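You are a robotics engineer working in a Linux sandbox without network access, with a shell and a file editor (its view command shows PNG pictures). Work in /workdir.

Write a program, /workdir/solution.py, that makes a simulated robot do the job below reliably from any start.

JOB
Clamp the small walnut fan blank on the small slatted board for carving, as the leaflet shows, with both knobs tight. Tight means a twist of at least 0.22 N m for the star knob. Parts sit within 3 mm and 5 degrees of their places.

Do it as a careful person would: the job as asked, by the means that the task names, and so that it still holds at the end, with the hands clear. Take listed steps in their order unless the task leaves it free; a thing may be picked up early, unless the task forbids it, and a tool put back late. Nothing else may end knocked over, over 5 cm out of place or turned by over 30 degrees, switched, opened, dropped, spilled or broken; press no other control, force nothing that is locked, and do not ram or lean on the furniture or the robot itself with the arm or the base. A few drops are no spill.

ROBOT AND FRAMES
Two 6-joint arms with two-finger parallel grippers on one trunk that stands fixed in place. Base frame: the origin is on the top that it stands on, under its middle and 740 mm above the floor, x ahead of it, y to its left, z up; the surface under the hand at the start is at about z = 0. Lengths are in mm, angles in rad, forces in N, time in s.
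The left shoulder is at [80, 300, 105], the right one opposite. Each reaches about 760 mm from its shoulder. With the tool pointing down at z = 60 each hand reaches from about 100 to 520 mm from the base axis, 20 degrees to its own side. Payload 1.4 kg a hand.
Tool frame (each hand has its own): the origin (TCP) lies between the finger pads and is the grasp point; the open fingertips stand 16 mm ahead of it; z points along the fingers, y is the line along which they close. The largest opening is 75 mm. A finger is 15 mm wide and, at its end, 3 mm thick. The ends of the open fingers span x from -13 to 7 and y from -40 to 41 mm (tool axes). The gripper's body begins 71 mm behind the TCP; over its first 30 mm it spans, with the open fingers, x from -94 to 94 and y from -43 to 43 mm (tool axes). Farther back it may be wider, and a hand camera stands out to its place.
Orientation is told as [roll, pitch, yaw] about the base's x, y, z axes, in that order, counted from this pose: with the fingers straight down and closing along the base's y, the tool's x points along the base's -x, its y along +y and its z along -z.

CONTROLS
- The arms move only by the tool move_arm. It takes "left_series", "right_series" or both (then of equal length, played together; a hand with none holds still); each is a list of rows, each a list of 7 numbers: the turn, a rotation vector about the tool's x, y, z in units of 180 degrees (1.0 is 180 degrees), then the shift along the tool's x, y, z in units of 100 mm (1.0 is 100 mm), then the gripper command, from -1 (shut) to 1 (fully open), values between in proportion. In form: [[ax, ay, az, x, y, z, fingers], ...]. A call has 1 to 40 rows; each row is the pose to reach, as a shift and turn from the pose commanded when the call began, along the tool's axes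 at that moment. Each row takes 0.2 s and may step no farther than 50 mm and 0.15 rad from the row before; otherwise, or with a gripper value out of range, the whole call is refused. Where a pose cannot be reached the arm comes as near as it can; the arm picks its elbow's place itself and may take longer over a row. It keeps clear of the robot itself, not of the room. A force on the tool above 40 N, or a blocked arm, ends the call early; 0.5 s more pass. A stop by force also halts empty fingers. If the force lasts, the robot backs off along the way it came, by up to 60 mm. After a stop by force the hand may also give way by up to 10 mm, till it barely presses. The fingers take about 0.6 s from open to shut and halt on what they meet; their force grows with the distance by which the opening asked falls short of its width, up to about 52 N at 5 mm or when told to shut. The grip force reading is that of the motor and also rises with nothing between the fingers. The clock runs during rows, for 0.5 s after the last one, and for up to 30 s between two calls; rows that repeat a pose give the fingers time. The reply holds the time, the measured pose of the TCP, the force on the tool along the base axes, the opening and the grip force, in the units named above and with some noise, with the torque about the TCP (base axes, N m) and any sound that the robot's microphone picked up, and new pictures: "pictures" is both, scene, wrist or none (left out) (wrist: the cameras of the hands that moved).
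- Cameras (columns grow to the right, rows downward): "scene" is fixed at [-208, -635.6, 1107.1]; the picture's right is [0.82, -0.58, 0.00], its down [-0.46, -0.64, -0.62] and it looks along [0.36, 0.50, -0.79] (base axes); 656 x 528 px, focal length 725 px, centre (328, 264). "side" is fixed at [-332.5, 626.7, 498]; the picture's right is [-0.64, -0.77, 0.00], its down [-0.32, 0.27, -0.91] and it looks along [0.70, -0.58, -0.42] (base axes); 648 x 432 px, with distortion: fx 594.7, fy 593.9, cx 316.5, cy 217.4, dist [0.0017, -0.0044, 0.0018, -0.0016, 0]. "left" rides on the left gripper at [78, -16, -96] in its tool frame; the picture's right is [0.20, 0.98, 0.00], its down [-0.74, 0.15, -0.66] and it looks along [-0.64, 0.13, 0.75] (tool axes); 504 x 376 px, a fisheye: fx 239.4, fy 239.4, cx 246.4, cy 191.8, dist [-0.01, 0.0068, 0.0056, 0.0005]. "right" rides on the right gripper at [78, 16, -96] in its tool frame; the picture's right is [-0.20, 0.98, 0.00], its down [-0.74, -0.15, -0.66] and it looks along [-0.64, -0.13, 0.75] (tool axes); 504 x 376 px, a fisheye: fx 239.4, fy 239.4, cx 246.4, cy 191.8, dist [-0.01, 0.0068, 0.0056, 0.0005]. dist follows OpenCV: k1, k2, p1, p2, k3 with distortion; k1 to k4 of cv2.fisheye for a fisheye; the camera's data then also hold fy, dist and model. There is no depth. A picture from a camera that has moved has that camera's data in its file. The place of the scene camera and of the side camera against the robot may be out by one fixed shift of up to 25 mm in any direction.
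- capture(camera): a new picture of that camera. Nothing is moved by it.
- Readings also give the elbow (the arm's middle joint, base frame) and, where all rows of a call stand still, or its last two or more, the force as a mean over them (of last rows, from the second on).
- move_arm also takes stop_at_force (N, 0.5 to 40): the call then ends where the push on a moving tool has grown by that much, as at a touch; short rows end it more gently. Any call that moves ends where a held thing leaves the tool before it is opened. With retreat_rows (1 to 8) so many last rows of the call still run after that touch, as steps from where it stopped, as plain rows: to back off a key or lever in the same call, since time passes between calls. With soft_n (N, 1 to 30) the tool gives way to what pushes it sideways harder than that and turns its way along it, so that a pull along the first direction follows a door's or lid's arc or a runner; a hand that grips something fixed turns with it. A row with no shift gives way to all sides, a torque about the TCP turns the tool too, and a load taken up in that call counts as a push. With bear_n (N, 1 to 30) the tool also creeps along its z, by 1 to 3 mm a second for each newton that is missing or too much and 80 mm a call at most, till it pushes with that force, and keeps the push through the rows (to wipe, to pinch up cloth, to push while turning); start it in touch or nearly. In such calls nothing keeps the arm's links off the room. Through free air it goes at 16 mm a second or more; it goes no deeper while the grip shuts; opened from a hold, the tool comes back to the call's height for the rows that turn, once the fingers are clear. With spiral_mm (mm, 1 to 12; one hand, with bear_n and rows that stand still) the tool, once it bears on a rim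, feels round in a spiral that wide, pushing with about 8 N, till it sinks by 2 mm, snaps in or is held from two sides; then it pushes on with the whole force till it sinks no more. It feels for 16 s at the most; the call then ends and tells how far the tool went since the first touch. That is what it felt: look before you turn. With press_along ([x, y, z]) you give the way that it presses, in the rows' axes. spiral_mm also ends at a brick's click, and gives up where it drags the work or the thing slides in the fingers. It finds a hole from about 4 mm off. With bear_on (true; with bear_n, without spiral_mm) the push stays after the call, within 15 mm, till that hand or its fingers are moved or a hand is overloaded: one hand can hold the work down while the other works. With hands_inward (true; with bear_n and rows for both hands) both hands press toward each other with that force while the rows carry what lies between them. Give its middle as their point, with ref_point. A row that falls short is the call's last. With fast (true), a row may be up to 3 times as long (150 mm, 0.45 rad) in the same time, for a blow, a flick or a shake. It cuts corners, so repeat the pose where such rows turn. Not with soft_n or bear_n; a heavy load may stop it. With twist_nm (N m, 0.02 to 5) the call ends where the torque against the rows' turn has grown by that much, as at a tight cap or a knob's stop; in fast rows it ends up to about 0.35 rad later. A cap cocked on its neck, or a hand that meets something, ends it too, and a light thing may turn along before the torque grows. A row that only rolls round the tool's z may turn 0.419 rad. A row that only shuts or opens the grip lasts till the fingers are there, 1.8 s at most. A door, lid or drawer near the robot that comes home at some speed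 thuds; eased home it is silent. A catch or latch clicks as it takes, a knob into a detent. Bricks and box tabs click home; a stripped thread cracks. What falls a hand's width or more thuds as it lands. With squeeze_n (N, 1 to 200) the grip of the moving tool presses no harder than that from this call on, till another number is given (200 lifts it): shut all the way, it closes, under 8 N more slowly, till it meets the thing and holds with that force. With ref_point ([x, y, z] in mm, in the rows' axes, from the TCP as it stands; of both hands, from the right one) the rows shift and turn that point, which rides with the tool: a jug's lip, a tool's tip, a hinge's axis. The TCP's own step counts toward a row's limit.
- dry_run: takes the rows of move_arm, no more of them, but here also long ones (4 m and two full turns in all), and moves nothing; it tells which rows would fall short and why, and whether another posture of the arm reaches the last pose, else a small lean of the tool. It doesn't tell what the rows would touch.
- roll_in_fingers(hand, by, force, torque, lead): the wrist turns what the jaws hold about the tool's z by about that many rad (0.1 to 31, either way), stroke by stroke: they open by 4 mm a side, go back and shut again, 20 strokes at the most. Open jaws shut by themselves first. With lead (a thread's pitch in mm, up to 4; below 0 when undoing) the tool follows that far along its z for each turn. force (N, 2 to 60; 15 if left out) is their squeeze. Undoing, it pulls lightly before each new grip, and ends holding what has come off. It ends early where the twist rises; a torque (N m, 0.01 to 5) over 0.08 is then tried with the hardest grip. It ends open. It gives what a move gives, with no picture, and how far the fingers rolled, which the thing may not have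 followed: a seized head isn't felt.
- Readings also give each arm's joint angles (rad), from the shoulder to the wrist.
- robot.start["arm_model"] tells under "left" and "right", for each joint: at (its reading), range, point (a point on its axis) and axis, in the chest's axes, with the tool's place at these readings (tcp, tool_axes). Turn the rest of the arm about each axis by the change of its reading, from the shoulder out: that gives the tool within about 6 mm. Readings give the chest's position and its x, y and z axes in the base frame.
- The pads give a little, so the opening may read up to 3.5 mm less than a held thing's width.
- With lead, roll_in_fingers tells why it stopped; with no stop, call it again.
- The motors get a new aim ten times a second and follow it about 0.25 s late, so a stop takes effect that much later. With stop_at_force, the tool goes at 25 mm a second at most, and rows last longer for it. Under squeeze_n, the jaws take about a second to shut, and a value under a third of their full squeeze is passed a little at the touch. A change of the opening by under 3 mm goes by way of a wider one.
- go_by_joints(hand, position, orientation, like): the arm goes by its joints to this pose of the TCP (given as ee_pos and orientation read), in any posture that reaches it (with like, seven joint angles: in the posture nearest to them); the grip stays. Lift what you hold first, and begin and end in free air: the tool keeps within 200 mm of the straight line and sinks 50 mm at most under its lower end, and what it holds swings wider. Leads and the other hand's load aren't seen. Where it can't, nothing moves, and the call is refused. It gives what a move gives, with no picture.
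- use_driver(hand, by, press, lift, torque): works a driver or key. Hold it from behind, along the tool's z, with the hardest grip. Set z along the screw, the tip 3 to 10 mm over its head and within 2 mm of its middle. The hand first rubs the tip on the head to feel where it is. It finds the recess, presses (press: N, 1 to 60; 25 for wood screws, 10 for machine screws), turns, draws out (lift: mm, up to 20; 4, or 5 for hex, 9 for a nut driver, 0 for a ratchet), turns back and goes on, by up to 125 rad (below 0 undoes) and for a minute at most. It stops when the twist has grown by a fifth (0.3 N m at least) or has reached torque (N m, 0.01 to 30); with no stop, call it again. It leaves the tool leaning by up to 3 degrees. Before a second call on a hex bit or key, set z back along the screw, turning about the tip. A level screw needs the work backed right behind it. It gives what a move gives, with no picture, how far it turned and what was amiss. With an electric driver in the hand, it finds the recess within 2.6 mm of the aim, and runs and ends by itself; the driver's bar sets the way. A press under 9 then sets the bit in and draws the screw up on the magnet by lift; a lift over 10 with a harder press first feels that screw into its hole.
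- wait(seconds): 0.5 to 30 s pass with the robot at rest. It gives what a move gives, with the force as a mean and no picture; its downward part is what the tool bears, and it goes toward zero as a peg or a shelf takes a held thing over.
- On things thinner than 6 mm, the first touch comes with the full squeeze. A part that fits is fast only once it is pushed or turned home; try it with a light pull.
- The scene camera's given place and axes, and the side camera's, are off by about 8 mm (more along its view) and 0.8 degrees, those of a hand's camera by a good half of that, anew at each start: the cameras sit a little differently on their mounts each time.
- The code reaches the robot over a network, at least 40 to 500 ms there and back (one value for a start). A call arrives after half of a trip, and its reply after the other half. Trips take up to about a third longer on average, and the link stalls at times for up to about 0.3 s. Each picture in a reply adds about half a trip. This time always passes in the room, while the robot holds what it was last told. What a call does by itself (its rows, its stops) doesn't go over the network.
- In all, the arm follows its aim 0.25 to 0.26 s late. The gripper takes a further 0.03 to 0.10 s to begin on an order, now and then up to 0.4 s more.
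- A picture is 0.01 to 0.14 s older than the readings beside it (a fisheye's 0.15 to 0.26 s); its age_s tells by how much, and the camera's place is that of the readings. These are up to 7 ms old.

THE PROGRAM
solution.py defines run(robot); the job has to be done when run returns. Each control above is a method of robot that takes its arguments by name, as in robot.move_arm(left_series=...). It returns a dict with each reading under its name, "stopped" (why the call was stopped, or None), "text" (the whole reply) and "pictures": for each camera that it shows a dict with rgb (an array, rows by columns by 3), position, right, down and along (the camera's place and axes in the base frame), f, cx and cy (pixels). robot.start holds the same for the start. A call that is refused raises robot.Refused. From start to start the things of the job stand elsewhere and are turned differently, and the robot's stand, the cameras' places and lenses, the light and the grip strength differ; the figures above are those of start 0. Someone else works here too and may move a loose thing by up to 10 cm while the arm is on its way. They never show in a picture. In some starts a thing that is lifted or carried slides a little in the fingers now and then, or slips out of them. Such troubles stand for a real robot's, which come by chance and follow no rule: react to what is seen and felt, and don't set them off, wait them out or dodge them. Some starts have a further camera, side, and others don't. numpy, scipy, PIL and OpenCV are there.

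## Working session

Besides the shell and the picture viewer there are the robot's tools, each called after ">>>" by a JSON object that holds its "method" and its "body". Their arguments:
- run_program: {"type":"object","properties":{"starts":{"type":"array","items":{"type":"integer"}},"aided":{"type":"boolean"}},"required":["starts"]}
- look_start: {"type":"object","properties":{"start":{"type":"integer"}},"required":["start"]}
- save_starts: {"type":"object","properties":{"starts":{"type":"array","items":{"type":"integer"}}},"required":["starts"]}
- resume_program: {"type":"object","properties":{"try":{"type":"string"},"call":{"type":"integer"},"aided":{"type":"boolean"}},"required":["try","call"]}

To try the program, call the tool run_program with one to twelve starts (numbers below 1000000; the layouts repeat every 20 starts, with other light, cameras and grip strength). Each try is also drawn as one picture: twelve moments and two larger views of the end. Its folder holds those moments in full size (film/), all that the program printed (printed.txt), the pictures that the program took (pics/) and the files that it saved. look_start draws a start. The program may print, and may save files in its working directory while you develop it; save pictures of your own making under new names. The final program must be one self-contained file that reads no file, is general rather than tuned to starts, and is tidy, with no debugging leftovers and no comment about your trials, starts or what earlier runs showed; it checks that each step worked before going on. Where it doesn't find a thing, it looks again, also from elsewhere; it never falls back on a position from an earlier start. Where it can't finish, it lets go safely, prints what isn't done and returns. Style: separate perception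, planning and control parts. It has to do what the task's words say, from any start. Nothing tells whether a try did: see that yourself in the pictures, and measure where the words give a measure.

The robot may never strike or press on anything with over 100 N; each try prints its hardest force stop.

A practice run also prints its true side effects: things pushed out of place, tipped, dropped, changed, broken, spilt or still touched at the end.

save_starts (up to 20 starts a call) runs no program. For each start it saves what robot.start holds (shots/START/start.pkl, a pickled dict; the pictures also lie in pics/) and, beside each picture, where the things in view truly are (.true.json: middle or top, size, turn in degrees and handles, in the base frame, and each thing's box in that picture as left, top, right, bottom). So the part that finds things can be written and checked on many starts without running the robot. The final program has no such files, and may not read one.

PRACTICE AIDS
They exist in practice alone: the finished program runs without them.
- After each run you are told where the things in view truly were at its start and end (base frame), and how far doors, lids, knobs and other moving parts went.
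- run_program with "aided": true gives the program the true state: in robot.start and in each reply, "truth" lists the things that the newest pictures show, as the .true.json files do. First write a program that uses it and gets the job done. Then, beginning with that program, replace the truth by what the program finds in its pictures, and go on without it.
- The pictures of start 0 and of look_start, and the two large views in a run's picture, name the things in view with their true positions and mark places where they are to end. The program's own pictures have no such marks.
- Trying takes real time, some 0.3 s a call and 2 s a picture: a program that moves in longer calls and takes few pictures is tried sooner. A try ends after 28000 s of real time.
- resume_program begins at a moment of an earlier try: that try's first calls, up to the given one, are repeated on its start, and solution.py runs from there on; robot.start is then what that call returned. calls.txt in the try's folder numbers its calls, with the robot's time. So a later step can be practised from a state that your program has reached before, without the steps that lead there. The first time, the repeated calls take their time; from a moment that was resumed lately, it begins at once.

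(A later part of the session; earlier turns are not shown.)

```bash
cd /workdir && cat src/a_geometry.py src/b_models.py
```

```text
import itertools
from dataclasses import dataclass
from functools import cache, cached_property, partial

import cv2
import numpy as np
from scipy import ndimage
from scipy.spatial import ConvexHull
from scipy.spatial.transform import Rotation

# =============================================================================
# Geometry: rigid poses and the arms' kinematics (mm, rad)
# =============================================================================

HANDS = ("left", "right")
OTHER_HAND = {"left": "right", "right": "left"}
SIDE = {"left": 1.0, "right": -1.0}
EX, EY, EZ = np.eye(3)
TOOL_DOWN = np.diag([-1.0, 1.0, -1.0])


def unit(v):
    v = np.asarray(v, float)
    return v / np.maximum(np.linalg.norm(v, axis=-1, keepdims=True), 1e-12)


def wrap(angle, period=2 * np.pi):
    return (angle + period / 2) % period - period / 2


def rot(vector):
    return cv2.Rodrigues(np.asarray(vector, float))[0]


def rotvec(R):
    return Rotation.from_matrix(R[:3, :3]).as_rotvec()


def frame(R=None, p=(0, 0, 0)):
    T = np.eye(4)
    if R is not None:
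        T[:3, :3] = R
    T[:3, 3] = p
    return T


def inv(T):
    return frame(T[:3, :3].T, -T[:3, :3].T @ T[:3, 3])


def apply(T, points):
    return np.asarray(points, float) @ T[:3, :3].T + T[:3, 3]


def flat_pose(x, y, yaw, z=0.0):
    return frame(rot(EZ * yaw), (x, y, z))


def yaw_of(T):
    return np.arctan2(T[1, 0], T[0, 0])


def shifted(T, shift):
    return frame(T[:3, :3], T[:3, 3] + shift)


def angle_between(a, b):
    return np.arccos(np.clip(unit(a) @ unit(b), -1, 1))


def step_pose(step):
    """The pose for a small step: three shifts, then a rotation vector."""
    return frame(rot(step[3:6]), step[:3])


def pose_step(T):
    return np.r_[T[:3, 3], rotvec(T)]


def carry_step(T):
    """The matrix that carries a small step from the frame T into its parent."""
    R = T[:3, :3]
    return np.block([[R, np.cross(T[:3, 3], R.T).T], [np.zeros((3, 3)), R]])


def tool_pose(position, angles):
    return frame(Rotation.from_euler("xyz", angles).as_matrix() @ TOOL_DOWN, position)


def tool_angles(T):
    return Rotation.from_matrix(T[:3, :3] @ TOOL_DOWN).as_euler("xyz")


ARM_BASE = {hand: np.array([60.0, 300.0 * SIDE[hand], 105.0]) for hand in HANDS}
SHOULDER_OUT, UPPER_ARM, FOREARM, FOREARM_BEND = 20.0, 264.0, 252.24, 0.24017
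WRIST_LINK, TOOL_OFFSET = 74.0, np.array([44.0, 0.0, 166.2])
JOINT_LOW = np.array([-2.58, -1.535, 0.035, -1.535, -1.535, -2.059])
JOINT_HIGH = np.array([2.58, 2.059, 3.054, 1.535, 1.535, 2.059])
JOINT_AXES = (2, 1, 1, 1, 0, 2)


def hinge(axis, angle, origin):
    """The frame at origin, turned about its axis of that number by one angle or by many."""
    T = np.zeros(np.shape(angle) + (4, 4)) + frame(None, origin)
    i, j = (axis + 1) % 3, (axis + 2) % 3
    T[..., i, i] = T[..., j, j] = np.cos(angle)
    T[..., j, i], T[..., i, j] = np.sin(angle), -np.sin(angle)
    return T


def link_frames(hand, q):
    """The frames after each of the six joints, then the tool's, for one posture or many."""
    origins = (ARM_BASE[hand], EX * SHOULDER_OUT, EZ * UPPER_ARM, rot(-EY * FOREARM_BEND) @ EZ * FOREARM,
               EZ * WRIST_LINK, np.zeros(3))
    steps = map(hinge, JOINT_AXES, np.moveaxis(q, -1, 0), origins)
    return list(itertools.accumulate([*steps, frame(None, TOOL_OFFSET)], np.matmul))


def forward(hand, q):
    return link_frames(hand, q)[-1]


def inverse(hand, T):
    """Elbow-up joint angles for one tool pose or many; NaN where the arm is too short."""
    R = T[..., :3, :3]
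    x, y, z = np.moveaxis(T[..., :3, 3] - R @ TOOL_OFFSET - ARM_BASE[hand], -1, 0)
    swing = np.arctan2(y, x)
    cos, sin = np.cos(swing)[..., None], np.sin(swing)[..., None]
    ahead, across = cos * R[..., 0, :] + sin * R[..., 1, :], cos * R[..., 1, :] - sin * R[..., 0, :]
    pitch = np.arctan2(ahead[..., 2], R[..., 2, 2]) % (2 * np.pi)
    lean = -np.arcsin(np.clip(across[..., 2], -1, 1))
    roll = np.arctan2(across[..., 0], across[..., 1])
    out = np.hypot(x, y) - SHOULDER_OUT - WRIST_LINK * np.sin(pitch)
    up = z - WRIST_LINK * np.cos(pitch)
    cosine = (out ** 2 + up ** 2 - UPPER_ARM ** 2 - FOREARM ** 2) / (2 * UPPER_ARM * FOREARM)
    bend = np.arccos(np.where(np.abs(cosine) < 1, cosine, np.nan))
    shoulder = np.arctan2(out, up) - np.arctan2(FOREARM * np.sin(bend), UPPER_ARM + FOREARM * cosine)
    elbow = bend + FOREARM_BEND
    return np.stack([swing, shoulder, elbow, pitch - shoulder - elbow, lean, roll], -1)
from a_geometry import *

# =============================================================================
# Models: the colours and shapes of the things and of the gripper
# =============================================================================

# Bounds of log(R/G), log(B/G) and log brightness, all against the bench top.
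MATERIALS = {
    "wood": ((-0.085, 0.12), (-0.17, 0.10), (-1.2, 0.9)),
    "board": ((-0.20, -0.04), (0.13, 0.32), (-2.5, -0.15)),
    "brass": ((-0.10, 0.06), (-0.45, -0.12), (-0.9, 0.9)),
    "walnut": ((-0.02, 0.16), (0.085, 0.25), (-1.9, 0.0)),
    "purple": ((-0.11, 0.25), (0.36, 1.10), (-2.3, 0.3)),
    "amber": ((0.03, 0.40), (-1.80, -0.40), (-1.4, 0.9)),
    "felt": ((-0.33, -0.19), (0.23, 0.38), (-1.2, 0.4)),
    "paper": ((-0.19, -0.08), (0.15, 0.30), (-0.2, 0.9)),
    "green cloth": ((-0.55, -0.25), (0.02, 0.22), (-2.2, 0.1)),
    "blue cloth": ((-0.80, -0.35), (0.39, 0.80), (-1.8, 0.5)),
    "yellow cloth": ((-0.10, 0.10), (-1.50, -0.25), (-1.4, 0.9)),
}
MATERIAL_NAMES = list(MATERIALS)
MATERIAL_BOUNDS = np.array(list(MATERIALS.values()), np.float32)
SMOOTH, CREASE, PAINTED, GROOVE = range(4)


class Solid:
    """A convex body."""

    def __init__(self, vertices):
        vertices = np.asarray(vertices, float).reshape(-1, 3)
        hull = ConvexHull(vertices)
        self.vertices = vertices[hull.vertices]
        self.planes = np.unique(hull.equations.round(4), axis=0)
        self.centre = (self.vertices.min(0) + self.vertices.max(0)) / 2
        self.radius = np.linalg.norm(self.vertices - self.centre, axis=1).max()

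    def distance(self, points):
        """Signed distance; it errs on the short side off edges and corners."""
        return (points @ self.planes[:, :3].T + self.planes[:, 3]).max(-1)

    def skin(self, spacing):
        """Points spread over the surface."""
        mix = np.array([(i, j, 24 - i - j) for i in range(25) for j in range(25 - i)]) / 24
        points = (mix @ self.vertices[ConvexHull(self.vertices).simplices]).reshape(-1, 3)
        points = points[np.argsort(-np.linalg.norm(points - self.centre, axis=1))]
        return points[np.unique(points // spacing, axis=0, return_index=True)[1]]

    def hides(self, eye, points, margin):
        """Which sight lines pass through the body when it is grown by margin."""
        a = self.planes[:, :3] @ eye + self.planes[:, 3] - margin
        b = points @ self.planes[:, :3].T + self.planes[:, 3] - margin
        crossing = a / np.where(np.abs(a - b) < 1e-9, 1e-9, a - b)
        enter = np.where(a > 0, np.where(b < 0, crossing, 2.0), 0.0).max(1)
        leave = np.where((a <= 0) & (b > 0), crossing, 1.0).min(1)
        return enter < leave


def circle(radius, count=24, centre=(0, 0)):
    angles = np.arange(count) * 2 * np.pi / count
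    return np.c_[np.cos(angles), np.sin(angles)] * np.reshape(radius, (-1, 1)) + centre


def rectangle(x0, x1, y0, y1):
    return np.array([[x0, y0], [x1, y0], [x1, y1], [x0, y1]], float)


def at_height(outline, z):
    return np.c_[outline, np.full(len(outline), float(z))]


def prism(outline, z0, z1):
    return np.array([at_height(outline, z0), at_height(outline, z1)])


def box(x0, x1, y0, y1, z0, z1):
    return prism(rectangle(x0, x1, y0, y1), z0, z1)


def turned(profile, count=24):
    return np.array([at_height(circle(radius, count), z) for radius, z in profile])


class Shape:
    """A rigid thing: convex solids, and sample points on the edges that a camera may see.

    A row of edges holds the point, the tangent, the normals of the two faces that meet
    there, the outward (or darker) direction, the kind of edge and the material.
    """

    def __init__(self):
        self.solids = []
        self.edges = np.zeros((0, 17))

    def _add_edge(self, a, b, normals, outward, kind, material, spacing):
        count = max(1, round(np.linalg.norm(b - a) / spacing))
        points = a + (b - a) * ((np.arange(count)[:, None] + 0.5) / count)
        rest = np.r_[unit(b - a), *normals, unit(outward), kind, MATERIAL_NAMES.index(material)]
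        self.edges = np.vstack([self.edges, np.c_[points, np.tile(rest, (count, 1))]])

    def add_body(self, rings, material, spacing, pieces=None):
        """A body through anticlockwise rings, lowest first; pieces if it is not convex."""
        ahead = np.roll(rings, -1, axis=1)
        walls = unit(np.cross(ahead[1:] - rings[:-1], rings[1:] - ahead[:-1]))
        cap = np.broadcast_to(unit(np.cross(rings[0], ahead[0]).sum(0)), rings[:1].shape)
        faces = np.concatenate([-cap, walls, cap])
        for k, i in np.ndindex(rings.shape[:2]):
            meetings = [(ahead[k, i], faces[k, i], faces[k + 1, i])]
            if k + 1 < len(rings):
                meetings.append((rings[k + 1, i], walls[k, i - 1], walls[k, i]))
            for end, one, other in meetings:
                kind = CREASE if one @ other < 0.5 else SMOOTH
                self._add_edge(rings[k, i], end, (one, other), one + other, kind, material, spacing)
        return self.add_solids(*(pieces or [rings]))

    def add_solids(self, *pieces):
        self.solids += [Solid(piece) for piece in pieces]
        return self

    def add_border(self, path, normal, spacing, kind=PAINTED):
        """A line on a face that is darker on its right-hand side."""
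        for a, b in zip(path[:-1], path[1:]):
            self._add_edge(a, b, (normal, normal), np.cross(b - a, normal), kind, "wood", spacing)
        return self

    def add_disc(self, centre, radius, up=1, dark=True):
        """The rim of a dark or light disc on a face that looks up or down."""
        ring = at_height(circle(radius * 1.01, 20, centre[:2]), centre[2])
        return self.add_border(np.vstack([ring, ring[:1]])[::-up if dark else up], EZ * up, 10)

    @cached_property
    def vertices(self):
        return np.vstack([solid.vertices for solid in self.solids])

    @cached_property
    def centre(self):
        return (self.vertices.min(0) + self.vertices.max(0)) / 2

    @cached_property
    def radius(self):
        return np.linalg.norm(self.vertices - self.centre, axis=1).max()

    def distance(self, points):
        return np.min([solid.distance(points) for solid in self.solids], axis=0)

    def hides(self, eye, points, margin):
        return np.any([solid.hides(eye, points, margin) for solid in self.solids], axis=0)

    def edges_seen_from(self, eye):
        """The edge rows in sight, and which of them lie on an outline."""
        sight = unit(eye - self.edges[:, :3])
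        one, other = (sight * self.edges[:, 6:9]).sum(1), (sight * self.edges[:, 9:12]).sum(1)
        outline = one * other < 0
        inner = (np.minimum(one, other) > 0.2) & (self.edges[:, 15] != SMOOTH)
        index = np.flatnonzero(outline | inner)
        index = index[~self.hides(eye, self.edges[index, :3] + 0.3 * self.edges[index, 12:15]
                                  + 0.3 * sight[index], -0.05)]
        return self.edges[index], outline[index]


# The board's frame: x along the fence, y from the fence toward the bushes, z from the bench.
BOARD_TOP, FENCE_TOP, STUD_TOP = 27.0, 39.1, 68.5
FENCE_FACE = -55.2
FAN_CENTRE = np.array([0.0, -54.5])
BUSHES = [FAN_CENTRE + 112.9 * np.array([np.sin(a), np.cos(a)]) for a in np.radians([0, -38, 38])]
STUDS = [np.array([-113.2, -23.1]), np.array([113.2, -23.1])]


def board_shape():
    shape = Shape().add_body(box(-160, 160, -88.4, 88.4, 0, BOARD_TOP), "board", 10)
    shape.edges = shape.edges[shape.edges[:, 2] > BOARD_TOP - 1]
    shape.edges[:, 15] = SMOOTH
    shape.add_body(box(-105.1, 105.1, FENCE_FACE - 21.8, FENCE_FACE, BOARD_TOP, FENCE_TOP), "wood", 5)
    for bush in BUSHES:
        shape.add_disc([*bush, BOARD_TOP + 0.7], 12.6, dark=False).add_disc([*bush, BOARD_TOP + 0.7], 7.0)
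    for middle in np.arange(-77, 78, 14):
        groove = at_height(rectangle(-148, 148, middle - 3.3, middle + 3.3), BOARD_TOP - 0.2)
        shape.add_border(groove[[1, 0]], EZ, 25, GROOVE).add_border(groove[[3, 2]], EZ, 25, GROOVE)
    return shape.add_solids(*[prism(circle(4.5, 8, stud), BOARD_TOP, STUD_TOP) for stud in STUDS])


DOG_PEG, DOG_LENGTH = 18.0, 38.0


def dog_shape():
    """Its frame lies at the peg's end, with z toward the head."""
    shape = Shape().add_body(turned([(5.4, 0), (6.75, 2), (6.75, DOG_PEG + 1)]), "wood", 2.5)
    return shape.add_body(turned([(12, DOG_PEG + 0.2), (12, DOG_LENGTH - 2.2), (10.8, DOG_LENGTH)]), "wood", 2.5)


CLAMP_HEIGHT, CLAMP_BAR = 33.7, 11.4


def clamp_shape():
    """Its frame lies under the hole at the level of the heel's sole, with x toward the toe."""
    back, front, toe, half, under = -35.7, -20.3, 45.7, 10.75, CLAMP_HEIGHT - CLAMP_BAR
    side = [(back, 0), (front, 0), (front, under), (toe, under), (toe, CLAMP_HEIGHT), (back, CLAMP_HEIGHT)]
    rings = np.array([[(x, y, z) for x, z in side] for y in (half, -half)], float)
    pieces = [box(back, toe, -half, half, under, CLAMP_HEIGHT), box(back, front, -half, half, 0, under + 1)]
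    shape = Shape().add_body(rings, "purple", 4, pieces)
    return shape.add_disc([0, 0, CLAMP_HEIGHT], 4.3).add_disc([0, 0, under], 4.3, up=-1)


KNOB_HUB, KNOB_HEIGHT = 12.8, 26.2


def knob_shape():
    """Its frame lies in the mouth of the thread, with z toward the star and x through a lobe."""
    star, bevel = 16.45 + 1.83 * np.cos(np.arange(48) * np.pi / 4), 1.15
    rings = turned([(star - bevel, KNOB_HUB), (star, KNOB_HUB + bevel),
                    (star, KNOB_HEIGHT - bevel), (star - bevel, KNOB_HEIGHT)], 48)
    spokes = [rings[:, (np.arange(48) - k + 2) % 24 <= 4] for k in (0, 8, 16)]
    shape = Shape().add_body(rings, "amber", 3, spokes + [rings[:, 4::8]])
    return shape.add_body(turned([(9.1, 0), (9.1, KNOB_HUB + 1)]), "amber", 2.5).add_disc([0, 0, 0], 4, up=-1)


FAN_INNER, FAN_OUTER, FAN_HEIGHT = 44.0, 100.0, 21.7


def fan_shape():
    """Its frame lies on the underside at the centre of the arcs, with y toward their middle."""
    inner, outer, top, angles = FAN_INNER, FAN_OUTER, FAN_HEIGHT, np.linspace(0, np.pi, 49)
    arc = np.c_[np.cos(angles), np.sin(angles)]
    pieces = [prism(np.vstack([arc[k:k + 9:2] * outer, arc[[k, k + 8]] * (inner + 1.6)]), 0, top)
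              for k in range(0, 48, 8)]
    return Shape().add_body(prism(np.vstack([arc * outer, arc[::-2] * inner]), 0, top), "walnut", 5, pieces)


TRAY_TOP = 9.0


def tray_shape(half_x, half_y, *blocks):
    shape = Shape().add_body(box(3 - half_x, half_x - 3, 3 - half_y, half_y - 3, TRAY_TOP - 0.1, TRAY_TOP), "felt", 10)
    for block in blocks:
        shape.add_body(block, "wood", 6)
    return shape.add_solids(box(-half_x, half_x, -half_y, half_y, 0, TRAY_TOP - 1))


def leaflet_shape():
    """Its frame lies in the middle of its front foot, with y toward its back."""
    side = [(0, 0), (193, 0), (135, 265)]
    return Shape().add_body(np.array([[(x, y, z) for y, z in side] for x in (-210, 210)], float), "paper", 10)


FULL_OPENING = 75.0


def finger_pieces(side, opening):
    """A finger in the tool's frame: the tapering blade and the broad root."""
    sections = [(-4, 3, 16.5), (-20, 7, 0), (-40, 16, -20), (-60, 23, -33), (-93, 27, -42), (-93, 28, -60)]
    rings = np.array([at_height(rectangle(back, 7, 0, thick), z) for back, thick, z in sections])
    rings[..., 1] = side * (rings[..., 1] + opening / 2)
    return [rings[:2], rings[1:4], rings[3:]]


def finger_outline():
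    """The edges of the open fingers that the hand's camera sees against the room."""
    front = np.c_[np.full(7, 6.5), [3.0, 4.0, 5.5, 6.7, 9.3, 13.65, 17.75], [14, 8, 0, -8, -16, -26, -36]]
    tip = np.array([[5, 0.7, 17.35], [5, 1.5, 17.35]])
    back = np.c_[[-27, -20.8, -13.5, -6], np.zeros(4), [-14, -4, 6, 14]]
    shape = Shape().add_solids(palm_pieces()[1])
    for side, (path, spacing) in itertools.product((1, -1), ((front, 1.5), (tip, 0.25), (back, 1.5))):
        shape.add_border(((path + EY * FULL_OPENING / 2) * [1, side, 1])[::side], unit([1, 0, -1]), spacing)
    return shape


def palm_pieces():
    return [box(-95, 9, -44, 44, -82, -56), prism(circle(30, 8, (-44, 0)), -195, -80)]


CAMERA_MOUNT = {"left": frame(rot([-0.59962, -0.48808, 1.30386]), (78.3, -16.1, -96.0)),
                "right": frame(rot([-0.51495, -0.63255, 1.69009]), (78.3, 16.1, -96.0))}
BOARD = board_shape()
LEAFLET = leaflet_shape()
TRAYS = (tray_shape(110, 100, box(-85, 85, -88, -54, TRAY_TOP, 28)),
         tray_shape(95, 70, box(-6, 20, 22, 48, TRAY_TOP, 31), box(-6, 20, -48, -22, TRAY_TOP, 31)))


@dataclass(eq=False)
class Kind:
    """One kind of loose part.

    folds counts the turns about its z that look alike, downs are the directions in its frame
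    on which it can rest, and places are its poses on the board when the job is done. Coming
    down, it first meets the board's fittings at entry above its place. In each pair of
    settlings, the part set down the first way tips a little and rests the second way.
    """
    name: str
    shape: Shape
    material: str
    folds: int
    downs: tuple
    places: list
    entry: float
    settlings: tuple = ()

    @cached_property
    def spins(self):
        return np.array([flat_pose(0, 0, k * 2 * np.pi / self.folds) for k in range(self.folds)])

    def resting(self, down):
        """The pose in which it lies that way down on the level z = 0, with its middle over the origin."""
        R = Rotation.align_vectors([-EZ], [down])[0].as_matrix()
        return frame(R, -np.r_[(R @ self.shape.centre)[:2], (self.shape.vertices @ R[2]).min()])

    def headings(self, down, count):
        """The resting pose at count headings, less those that look alike."""
        distinct = count if any(down[:2]) else max(count // self.folds, 1)
        return [flat_pose(0, 0, k * 2 * np.pi / count) @ self.resting(down) for k in range(distinct)]


FREE_THREAD, THREAD_PITCH = STUD_TOP - BOARD_TOP - CLAMP_HEIGHT, 1.25
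DOG = Kind("bench dog", dog_shape(), "wood", 24, ((0, 0, -1), (0, 0, 1), (1, 0, 0)),
           [flat_pose(*bush, 0, BOARD_TOP - DOG_PEG) for bush in BUSHES], DOG_PEG, (((1, 0, 0.42), (1, 0, 0)),))
FAN = Kind("fan blank", fan_shape(), "walnut", 1, ((0, 0, -1),), [flat_pose(*FAN_CENTRE, 0, BOARD_TOP)],
           DOG_LENGTH - DOG_PEG)
CLAMP = Kind("clamp", clamp_shape(), "purple", 1, ((0.32, 0, -0.95), (0, 1, 0), (0, -1, 0), (0, 0, 1), (-1, 0, 0)),
             [flat_pose(*stud, yaw, BOARD_TOP) for stud, yaw in zip(STUDS, (0, np.pi))], FREE_THREAD + CLAMP_BAR)
KNOB = Kind("star knob", knob_shape(), "amber", 6, ((0, 0, -1), (0, 0, 1), (0, 0.88, -0.47), (0, 1, 0)),
            [flat_pose(*stud, 0, BOARD_TOP + CLAMP_HEIGHT) for stud in STUDS], FREE_THREAD,
            (((0, 0.3, -1), (0, 0, -1)), ((0, 1, 0.18), (0, 1, 0))))
```

```bash
cd /workdir && cat src/c_vision.py src/d_calibration.py
```

```text
from b_models import *

# =============================================================================
# Perception: pictures, and fitting shapes to them
# =============================================================================


def sample(image, pixels):
    """Bilinear samples of an image at an array of (column, row) pairs."""
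    flat = np.asarray(pixels, np.float32).reshape(-1, 2)
    padded = np.zeros((-(-max(len(flat), 1) // 1000), 1000, 2), np.float32)
    padded.reshape(-1, 2)[:len(flat)] = flat
    values = cv2.remap(image, padded, None, cv2.INTER_LINEAR).reshape(-1, *image.shape[2:])
    return values[:len(flat)].reshape(np.shape(pixels)[:-1] + image.shape[2:])


def log_colour(rgb):
    red, green, blue = np.moveaxis(np.log(rgb + 4), -1, 0)
    return np.stack([red - green, blue - green, green], -1)


def likeness(colour, bounds):
    """From 0 to 1, how well colours lie within a material's bounds."""
    inside = [np.minimum(colour[..., k] - bounds[..., k, 0], bounds[..., k, 1] - colour[..., k]) / softness
              for k, softness in enumerate((0.04, 0.05, 0.25))]
    return np.clip(np.min(inside, axis=0) + 0.5, 0, 1)


def bench_colour(pictures):
    """The colour of the bench top as one camera renders it."""
    colours = np.concatenate([log_colour(cv2.blur(p["rgb"].astype(np.float32), (3, 3))[::4, ::4]).reshape(-1, 3)
                              for p in pictures])
    warmth = colours[:, 0] - colours[:, 1]
    bright = colours[:, 2] > np.percentile(colours[:, 2], 50)
    return np.median(colours[bright & (warmth > 0.25) & (warmth < 0.9)], axis=0)


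class View:
    """One picture of a hand's fisheye camera; pose is the best estimate of where it stood."""

    def __init__(self, hand, picture, joints, swing_lag, opening, bench):
        self.hand, self.picture, self.opening, self.bench = hand, picture, opening, bench
        self.joints, self.swing_lag = joints, swing_lag
        self.mount = CAMERA_MOUNT[hand]
        self.pose = forward(hand, joints) @ self.mount
        self.focal = np.array([picture["f"], picture["fy"]])
        self.middle = np.array([picture["cx"], picture["cy"]])
        self.size = picture["rgb"].shape[:2]

    @property
    def eye(self):
        return self.pose[:3, 3]

    @property
    def tool(self):
        return self.pose @ inv(self.mount)

    def _bend(self, angle):
        return angle * np.polyval([*self.picture["dist"][::-1], 1], angle ** 2)

    def lens(self, points):
        """The pixels of points given in the camera's frame."""
        across = np.maximum(np.hypot(points[..., 0], points[..., 1]), 1e-9)
        scale = self._bend(np.arctan2(across, points[..., 2])) / across
        return self.middle + self.focal * points[..., :2] * scale[..., None]

    def project(self, points):
        return self.lens(apply(inv(self.pose), points))

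    def on_level(self, pixels, z):
        """Where the sight lines through pixels meet a level plane."""
        offset = (np.asarray(pixels, float) - self.middle) / self.focal
        table = np.linspace(0, 1.6, 200)
        angle = np.interp(np.linalg.norm(offset, axis=-1, keepdims=True), self._bend(table), table)
        rays = np.concatenate([unit(offset) * np.sin(angle), np.cos(angle)], -1) @ self.pose[:3, :3].T
        return self.eye + rays * ((z - self.eye[2]) / np.minimum(rays[..., 2:], -0.02))

    @cached_property
    def image(self):
        return cv2.GaussianBlur(self.picture["rgb"].astype(np.float32), (0, 0), 0.7)

    @cached_property
    def colour(self):
        return log_colour(cv2.GaussianBlur(self.image, (0, 0), 0.6)) - np.float32(self.bench)

    def material(self, *names):
        return np.max([likeness(self.colour, np.float32(MATERIALS[name])) for name in names], axis=0) * self.free

    @cached_property
    def free(self):
        """1 where the picture shows the room, 0 on the gripper and beyond the lens's rim."""
        mask = np.zeros(self.size, np.uint8)
        cv2.circle(mask, tuple(int(c) for c in self.middle), int(self.focal[0] * 1.07), 1, -1)
        mask[[0, -1]] = mask[:, [0, -1]] = 0
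        for piece in finger_pieces(1, self.opening) + finger_pieces(-1, self.opening) + palm_pieces()[:1]:
            corners = apply(inv(self.mount), piece.reshape(-1, 3))
            between = (corners[:, None] + corners[None]).reshape(-1, 3) / 2
            cv2.fillConvexPoly(mask, cv2.convexHull(self.lens(between).astype(np.int32)), 0)
        return cv2.erode(mask, np.ones((7, 7), np.uint8)).astype(np.float32)

    @cached_property
    def grain(self):
        """The direction of edges as a doubled-angle vector whose length saturates with contrast."""
        bright = np.log(self.image + 15)
        gx, gy = (cv2.Sobel(bright, -1, *order) / 8 for order in ((1, 0), (0, 1)))
        vector = np.dstack([(gx * gx - gy * gy).mean(2), (2 * gx * gy).mean(2)])
        vector /= (gx * gx + gy * gy).mean(2, keepdims=True) + 0.022 ** 2
        return cv2.GaussianBlur(vector, (0, 0), 0.6) * self.free[..., None]

    def place(self, pose, mount):
        self.pose = pose
        if np.abs(mount - self.mount).max() > 0.5:
            vars(self).pop("free", None)
            vars(self).pop("grain", None)
        self.mount = mount


@dataclass
class Trace:
    """The edges of a shape as one view should show them."""
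    edges: np.ndarray
    outline: np.ndarray
    pixels: np.ndarray
    normals: np.ndarray

    def __getitem__(self, keep):
        return Trace(self.edges[keep], self.outline[keep], self.pixels[keep], self.normals[keep])


def trace(view, shape, pose):
    local = inv(view.pose) @ pose
    eye = inv(local)[:3, 3]
    edges, outline = shape.edges_seen_from(eye)
    points = edges[:, :3]
    beside = points[outline] + 1.5 * edges[outline, 12:15]
    outline[outline] = ~shape.hides(eye, eye + 3 * (beside - eye), 0) if shape.radius < 120 else True
    pixels, ahead, outward = view.lens(apply(local, np.array([points, points + 0.2 * edges[:, 3:6],
                                                               points + 0.2 * edges[:, 12:15]])))
    normals = unit(ahead - pixels) @ [[0, 1], [-1, 0]]
    normals *= np.sign((normals * (outward - pixels)).sum(1, keepdims=True))
    return Trace(edges, outline, pixels, normals)


def visible_trace(view, shape, pose, others=(), masked=True):
    """The trace without what the gripper or other (shape, pose) pairs cover."""
    full = trace(view, shape, pose)
    keep = sample(view.free, full.pixels) > 0.9 if masked else np.ones(len(full.pixels), bool)
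    for other, other_pose in others:
        keep &= ~other.hides(apply(inv(other_pose), view.eye), apply(inv(other_pose) @ pose, full.edges[:, :3]), 1.5)
    return full[keep], keep.sum() / max(len(keep), 1)


def find_edges(view, line, reach):
    """For each point of a trace, the offset (px) of the likeliest edge across it, and its strength."""
    steps = np.arange(-reach - 2.5, reach + 2.6, 0.5)
    across = line.pixels[:, None] + line.normals[:, None] * steps[:, None]
    along = line.normals[:, None] @ [[0, 1], [-1, 0]]
    profile = sum(sample(view.image, across + k * along) for k in (-1, 0, 1)) / 3
    drop = (profile[:, 3:-5] - profile[:, 5:-3]) / (np.sqrt(profile.mean((1, 2), keepdims=True) + 15) * 11)
    contrast = np.sqrt((drop ** 2).mean(2))
    own = likeness(sample(view.colour, across), MATERIAL_BOUNDS[line.edges[:, 16].astype(int), None])
    fitting = own[:, :-8] * np.where(line.outline[:, None], 1 - 0.6 * own[:, 8:], own[:, 8:])
    marked = line.edges[:, 15] >= PAINTED
    contrast[marked], fitting[marked] = np.maximum(drop[marked].mean(2), 0), 1
    before, here, after = contrast[:, :-2], contrast[:, 1:-1], contrast[:, 2:]
    nearness = np.exp(-0.5 * (steps[5:-5] / reach) ** 2)
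    merit = np.sqrt(here) * (here >= before) * (here > after) * (0.1 + fitting[:, 1:-1]) * nearness
    best = np.arange(len(merit)), merit.argmax(1)
    bend = np.minimum(before[best] - 2 * here[best] + after[best], -1e-9)
    offset = steps[5:-5][best[1]] + 0.25 * np.clip((before[best] - after[best]) / bend, -1, 1)
    strength = np.clip(here[best] / 0.02 - 0.4, 0, 1) * (merit[best] > 0) * np.clip(0.3 + 2 * fitting[:, 1:-1][best], 0, 1)
    return offset, strength


@dataclass
class Fit:
    pose: np.ndarray
    quality: float
    coverage: float
    support: float
    information: np.ndarray


def fit_shape(shape, pose, views, prior, reaches=(5, 4, 3, 2, 2), others=(), slack=0.8, masked=True):
    """Moves a shape until its edges lie on those in the views.

    prior maps a pose to residuals in units of their spread; slack (px) is how far each
    view as a whole may be out. The information refers to a step in the shape's frame.
    """
    drift = np.zeros(2 * len(views))
    for reach in reaches:
        rows, misses, strengths, coverage = [], [], [], []
        for k, view in enumerate(views):
            line, seen = visible_trace(view, shape, pose, others, masked)
            if reach > 2.5:
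                line = line[line.edges[:, 15] != GROOVE]
            local, points = inv(view.pose) @ pose, line.edges[:, :3]
            moved = np.array([points + 0.01 * axis for axis in np.eye(3)]
                             + [points + 1e-4 * np.cross(axis, points) for axis in np.eye(3)])
            slope = ((view.lens(apply(local, moved)) - line.pixels) * line.normals).sum(2).T
            block = np.zeros((len(points), 6 + len(drift)))
            block[:, :6] = slope / np.repeat([0.01, 1e-4], 3)
            block[:, 6 + 2 * k:8 + 2 * k] = line.normals
            line.pixels = line.pixels + drift[2 * k:2 * k + 2]
            offset, strength = find_edges(view, line, reach)
            trust = np.where(line.outline | (line.edges[:, 15] == PAINTED), 1.0, 0.4)
            rows.append(block)
            misses.append(offset)
            strengths.append(np.c_[strength, trust])
            coverage.append(seen)
        A, miss, (strength, trust) = np.vstack(rows), np.concatenate(misses), np.vstack(strengths).T
        base = prior(pose)
        P = np.zeros((len(base) + len(drift), A.shape[1]))
        P[:len(base), :6] = np.array([prior(pose @ step_pose(1e-4 * axis)) - base for axis in np.eye(6)]).T / 1e-4
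        P[len(base):, 6:] = np.eye(len(drift)) / slack
        pull = P.T @ np.r_[base, drift / slack]
        step = np.zeros(A.shape[1])
        for scale in (0.6 * reach, 0.35 * reach, 0.22 * reach):
            weight = strength * trust / (1 + ((A @ step - miss) / scale) ** 2) / max(0.8, scale) ** 2
            normal = A.T @ (A * weight[:, None])
            step = np.linalg.solve(normal + P.T @ P + 1e-6 * np.eye(len(step)), A.T @ (weight * miss) - pull)
        pose, drift = pose @ step_pose(step[:6]), drift + step[6:]
    support = (strength * trust * np.exp(-0.5 * ((A @ step - miss) / 0.7) ** 2)).sum()
    return Fit(pose, support / max(trust.sum(), 10), max(coverage), support, normal[:6, :6])


def near(pose, spread, about=None):
    """A prior that holds a pose near this one; spread is along the axes of the frame `about`."""
    link = np.eye(4) if about is None else inv(pose) @ about
    home = inv(pose @ link)
    return lambda other: pose_step(home @ other @ link) / spread
from c_vision import *

# =============================================================================
# Perception: where the arms, their cameras and the board truly are
# =============================================================================

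LINK_MASSES = ((1, (0, 0, 130), 1.2), (2, (-30, 0, 130), 1.0), (3, (0, 0, 50), 0.45),
               (4, (0, 0, 20), 0.4), (5, (10, 0, 80), 0.7))


def gravity_torques(hand, q):
    frames = link_frames(hand, q)
    torques = np.zeros(np.shape(q))
    for link, centre, mass in LINK_MASSES:
        weight_at = frames[link] @ [*centre, 1]
        for joint in range(1, link + 1):
            arm, axis = weight_at - frames[joint][..., 3], frames[joint][..., JOINT_AXES[joint]]
            torques[..., joint] += 9.81e-3 * mass * (arm[..., 0] * axis[..., 1] - arm[..., 1] * axis[..., 0])
    return torques


class ArmModel:
    """How an arm departs from its readings.

    The values are four groups of six: the step of its base, its joints' offsets, their give
    (backlash of the first joint, sag of the others) and the step of the camera's mount.
    """

    USUAL = np.r_[0, 0, 0, 0, -0.014, 0, np.zeros(6), -0.002, 0.001, 0.0008, 0.007, 0.0125, 0.0015, np.zeros(6)]
    SPREAD = np.r_[12, 6, 5, 0.005, 0.006, 0.005, np.radians([1, 0.8, 0.7, 2, 2, 2.7]),
                   0.001, 0.001, 0.001, 0.004, 0.005, 0.005, 4, 4, 4, 0.006, 0.006, 0.006]

    def __init__(self, hand):
        self.hand = hand
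        self.values = self.USUAL.copy()

    @property
    def base(self):
        origin = frame(None, ARM_BASE[self.hand])
        return origin @ step_pose(self.values[:6]) @ inv(origin)

    @property
    def mount(self):
        return CAMERA_MOUNT[self.hand] @ step_pose(self.values[18:])

    def _strain(self, q, swing_lag):
        return gravity_torques(self.hand, q) + [swing_lag, 0, 0, 0, 0, 0]

    def _error(self, q, swing_lag):
        return self.values[6:12] + self.values[12:18] * self._strain(q, swing_lag)

    def tool(self, q, swing_lag=0.0):
        return self.base @ forward(self.hand, q + self._error(q, swing_lag))

    def rough_joints(self, tools):
        return inverse(self.hand, inv(self.base) @ tools) - self.values[6:12]

    def joints(self, tool, swing_lag=0.0):
        """The readings at which the tool truly has this pose."""
        rough = self.rough_joints(tool)
        return rough + self.values[6:12] - self._error(np.nan_to_num(rough), swing_lag)

    def slopes(self, q, swing_lag, end):
        """How a frame that rides on the tool steps, in its own axes, with the first 18 values."""
        frames = link_frames(self.hand, q + self._error(q, swing_lag))
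        back = inv(frames[-1] @ end)
        turns = np.array([carry_step(back @ link)[:, 3 + axis] for link, axis in zip(frames, JOINT_AXES)]).T
        return np.c_[carry_step(back @ frame(None, ARM_BASE[self.hand])), turns, turns * self._strain(q, swing_lag)]


def root_weight(information, spread):
    """Whitens a measured step that has this information and a further independent spread."""
    covariance = np.linalg.inv(information + 1e-6 * np.eye(6)) + np.diag(np.square(spread))
    return np.linalg.inv(np.linalg.cholesky(covariance))


def board_marks():
    """Points on and around the board, with positive weights where it is dark."""
    groups = [(at_height(circle(radius, 10, bush), BOARD_TOP), weight)
              for bush in BUSHES for radius, weight in ((9.7, -1.5), (17, 1.5))]
    line = np.linspace(-1, 1, 16)[:, None]
    for half_x, y0, y1, z, weight in ((100, -72, -60, FENCE_TOP, -1), (116, -86, -44, BOARD_TOP + 6, 1),
                                      (150, -80, 80, BOARD_TOP, 0.5), (175, -105, 105, BOARD_TOP / 2, -0.5)):
        corners = at_height(rectangle(-half_x, half_x, y0, y1), z)
        groups += [(((a + b) + (b - a) * line)[::1 if a[1] == b[1] else 2] / 2, weight)
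                   for a, b in zip(corners, np.roll(corners, 1, 0))]
    return np.vstack([g for g, _ in groups]), np.concatenate([np.full(len(g), w) for g, w in groups])


def align_board(view, board):
    """The board's pose after a search over all the ways in which the camera may be turned."""
    points, weights = board_marks()
    angles = np.radians(np.arange(-7, 7.1))
    turns = Rotation.from_rotvec(list(itertools.product(angles, angles, angles[1::2]))).as_matrix()
    darkness = cv2.GaussianBlur(2 * view.material("board") - view.free, (0, 0), 1.2)
    scores = sample(darkness, view.lens(apply(inv(view.pose) @ board, points) @ turns.transpose(0, 2, 1))) @ weights
    return view.pose @ frame(turns[scores.argmax()]) @ inv(view.pose) @ board


@dataclass
class Sighting:
    """The board's pose in the frame of one view's camera."""
    view: View
    board: np.ndarray
    information: np.ndarray
    support: float


def sight_board(view, board, spread, others=(), reaches=(7, 5, 3, 2, 2)):
    fit = fit_shape(BOARD, board, [view], near(board, np.repeat(spread, 3), view.pose), reaches, others, slack=0.01)
    if fit.support < 25 or fit.quality < 0.53:
        return None
    to_board = carry_step(inv(fit.pose) @ view.pose)
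    return Sighting(view, inv(view.pose) @ fit.pose, to_board.T @ fit.information @ to_board, fit.support)


class Calibration:
    """Both arms' models and the board's place, fitted to every sighting of the board."""

    def __init__(self, rest_joints):
        self.arms = {hand: ArmModel(hand) for hand in HANDS}
        self.rest_joints = rest_joints
        self.fingers = {}
        self.sightings = []
        self.board = np.eye(4)

    def place(self, view):
        arm = self.arms[view.hand]
        view.place(arm.tool(view.joints, view.swing_lag) @ arm.mount, arm.mount)
        return view

    def measure_mount(self, views):
        """Finds the open fingers in one hand's views, which tells how its camera sits."""
        blend = np.percentile([view.picture["rgb"] for view in views], 70, axis=0)
        view = View(views[0].hand, dict(views[0].picture, rgb=blend), views[0].joints, 0, FULL_OPENING, views[0].bench)
        view.pose, outline, tool = np.eye(4), finger_outline(), inv(view.mount)
        prior = near(tool, ArmModel.SPREAD[18:], np.eye(4))
        fit = max((fit_shape(outline, shifted(tool, (x, y, 0)), [view], prior, (10, 7, 5, 3, 2), slack=0.01, masked=False)
                   for x, y in itertools.product((-6, 0, 6), repeat=2)), key=lambda fit: fit.support)
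        to_tool = carry_step(inv(fit.pose))
        weight = root_weight(to_tool.T @ fit.information @ to_tool, np.repeat([0.2, 0.001], 3))
        self.fingers[view.hand] = fit.pose, weight
        self.solve()

    def _equations(self, tolerance):
        """Yields the hand, the slopes for its values, those for the board and the misses, all whitened."""
        for hand, arm in self.arms.items():
            yield hand, np.diag(1 / arm.SPREAD), 0, (arm.USUAL - arm.values) / arm.SPREAD
            q = self.rest_joints[hand]
            slopes = np.c_[arm.slopes(q, 0, np.eye(4)), np.zeros((6, 6))]
            yield hand, slopes[:3] / 3, 0, (inv(arm.tool(q)) @ forward(hand, q))[:3, 3] / 3
        for hand, (tool, weight) in self.fingers.items():
            yield hand, np.c_[np.zeros((6, 18)), weight], 0, weight @ pose_step(inv(tool @ self.arms[hand].mount))
        for sighting in self.sightings:
            view = self.place(sighting.view)
            expected = inv(view.pose) @ self.board
            miss = pose_step(expected @ inv(sighting.board))
            weight = root_weight(sighting.information, np.repeat([0.5, 0.002], 3))
            weight /= np.sqrt(1 + np.sum((weight @ miss) ** 2) / tolerance ** 2)
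            slopes = np.c_[self.arms[view.hand].slopes(view.joints, view.swing_lag, view.mount), np.eye(6)]
            yield view.hand, weight @ slopes, -weight @ carry_step(expected)[:, [0, 1, 5]], weight @ miss

    def solve(self, tolerances=(5, 5)):
        for tolerance in tolerances:
            rows, misses = [], []
            for hand, slopes, sliding, miss in self._equations(tolerance):
                block = np.zeros((len(miss), 51))
                block[:, 24 * HANDS.index(hand):][:, :24] = slopes
                block[:, 48:] = sliding
                rows.append(block)
                misses.append(miss)
            A = np.vstack(rows)
            step = np.linalg.solve(A.T @ A + 1e-6 * np.eye(A.shape[1]), A.T @ np.concatenate(misses))
            for arm, change in zip(self.arms.values(), step[:48].reshape(2, 24)):
                arm.values += change
            self.board = self.board @ flat_pose(*step[48:])
```

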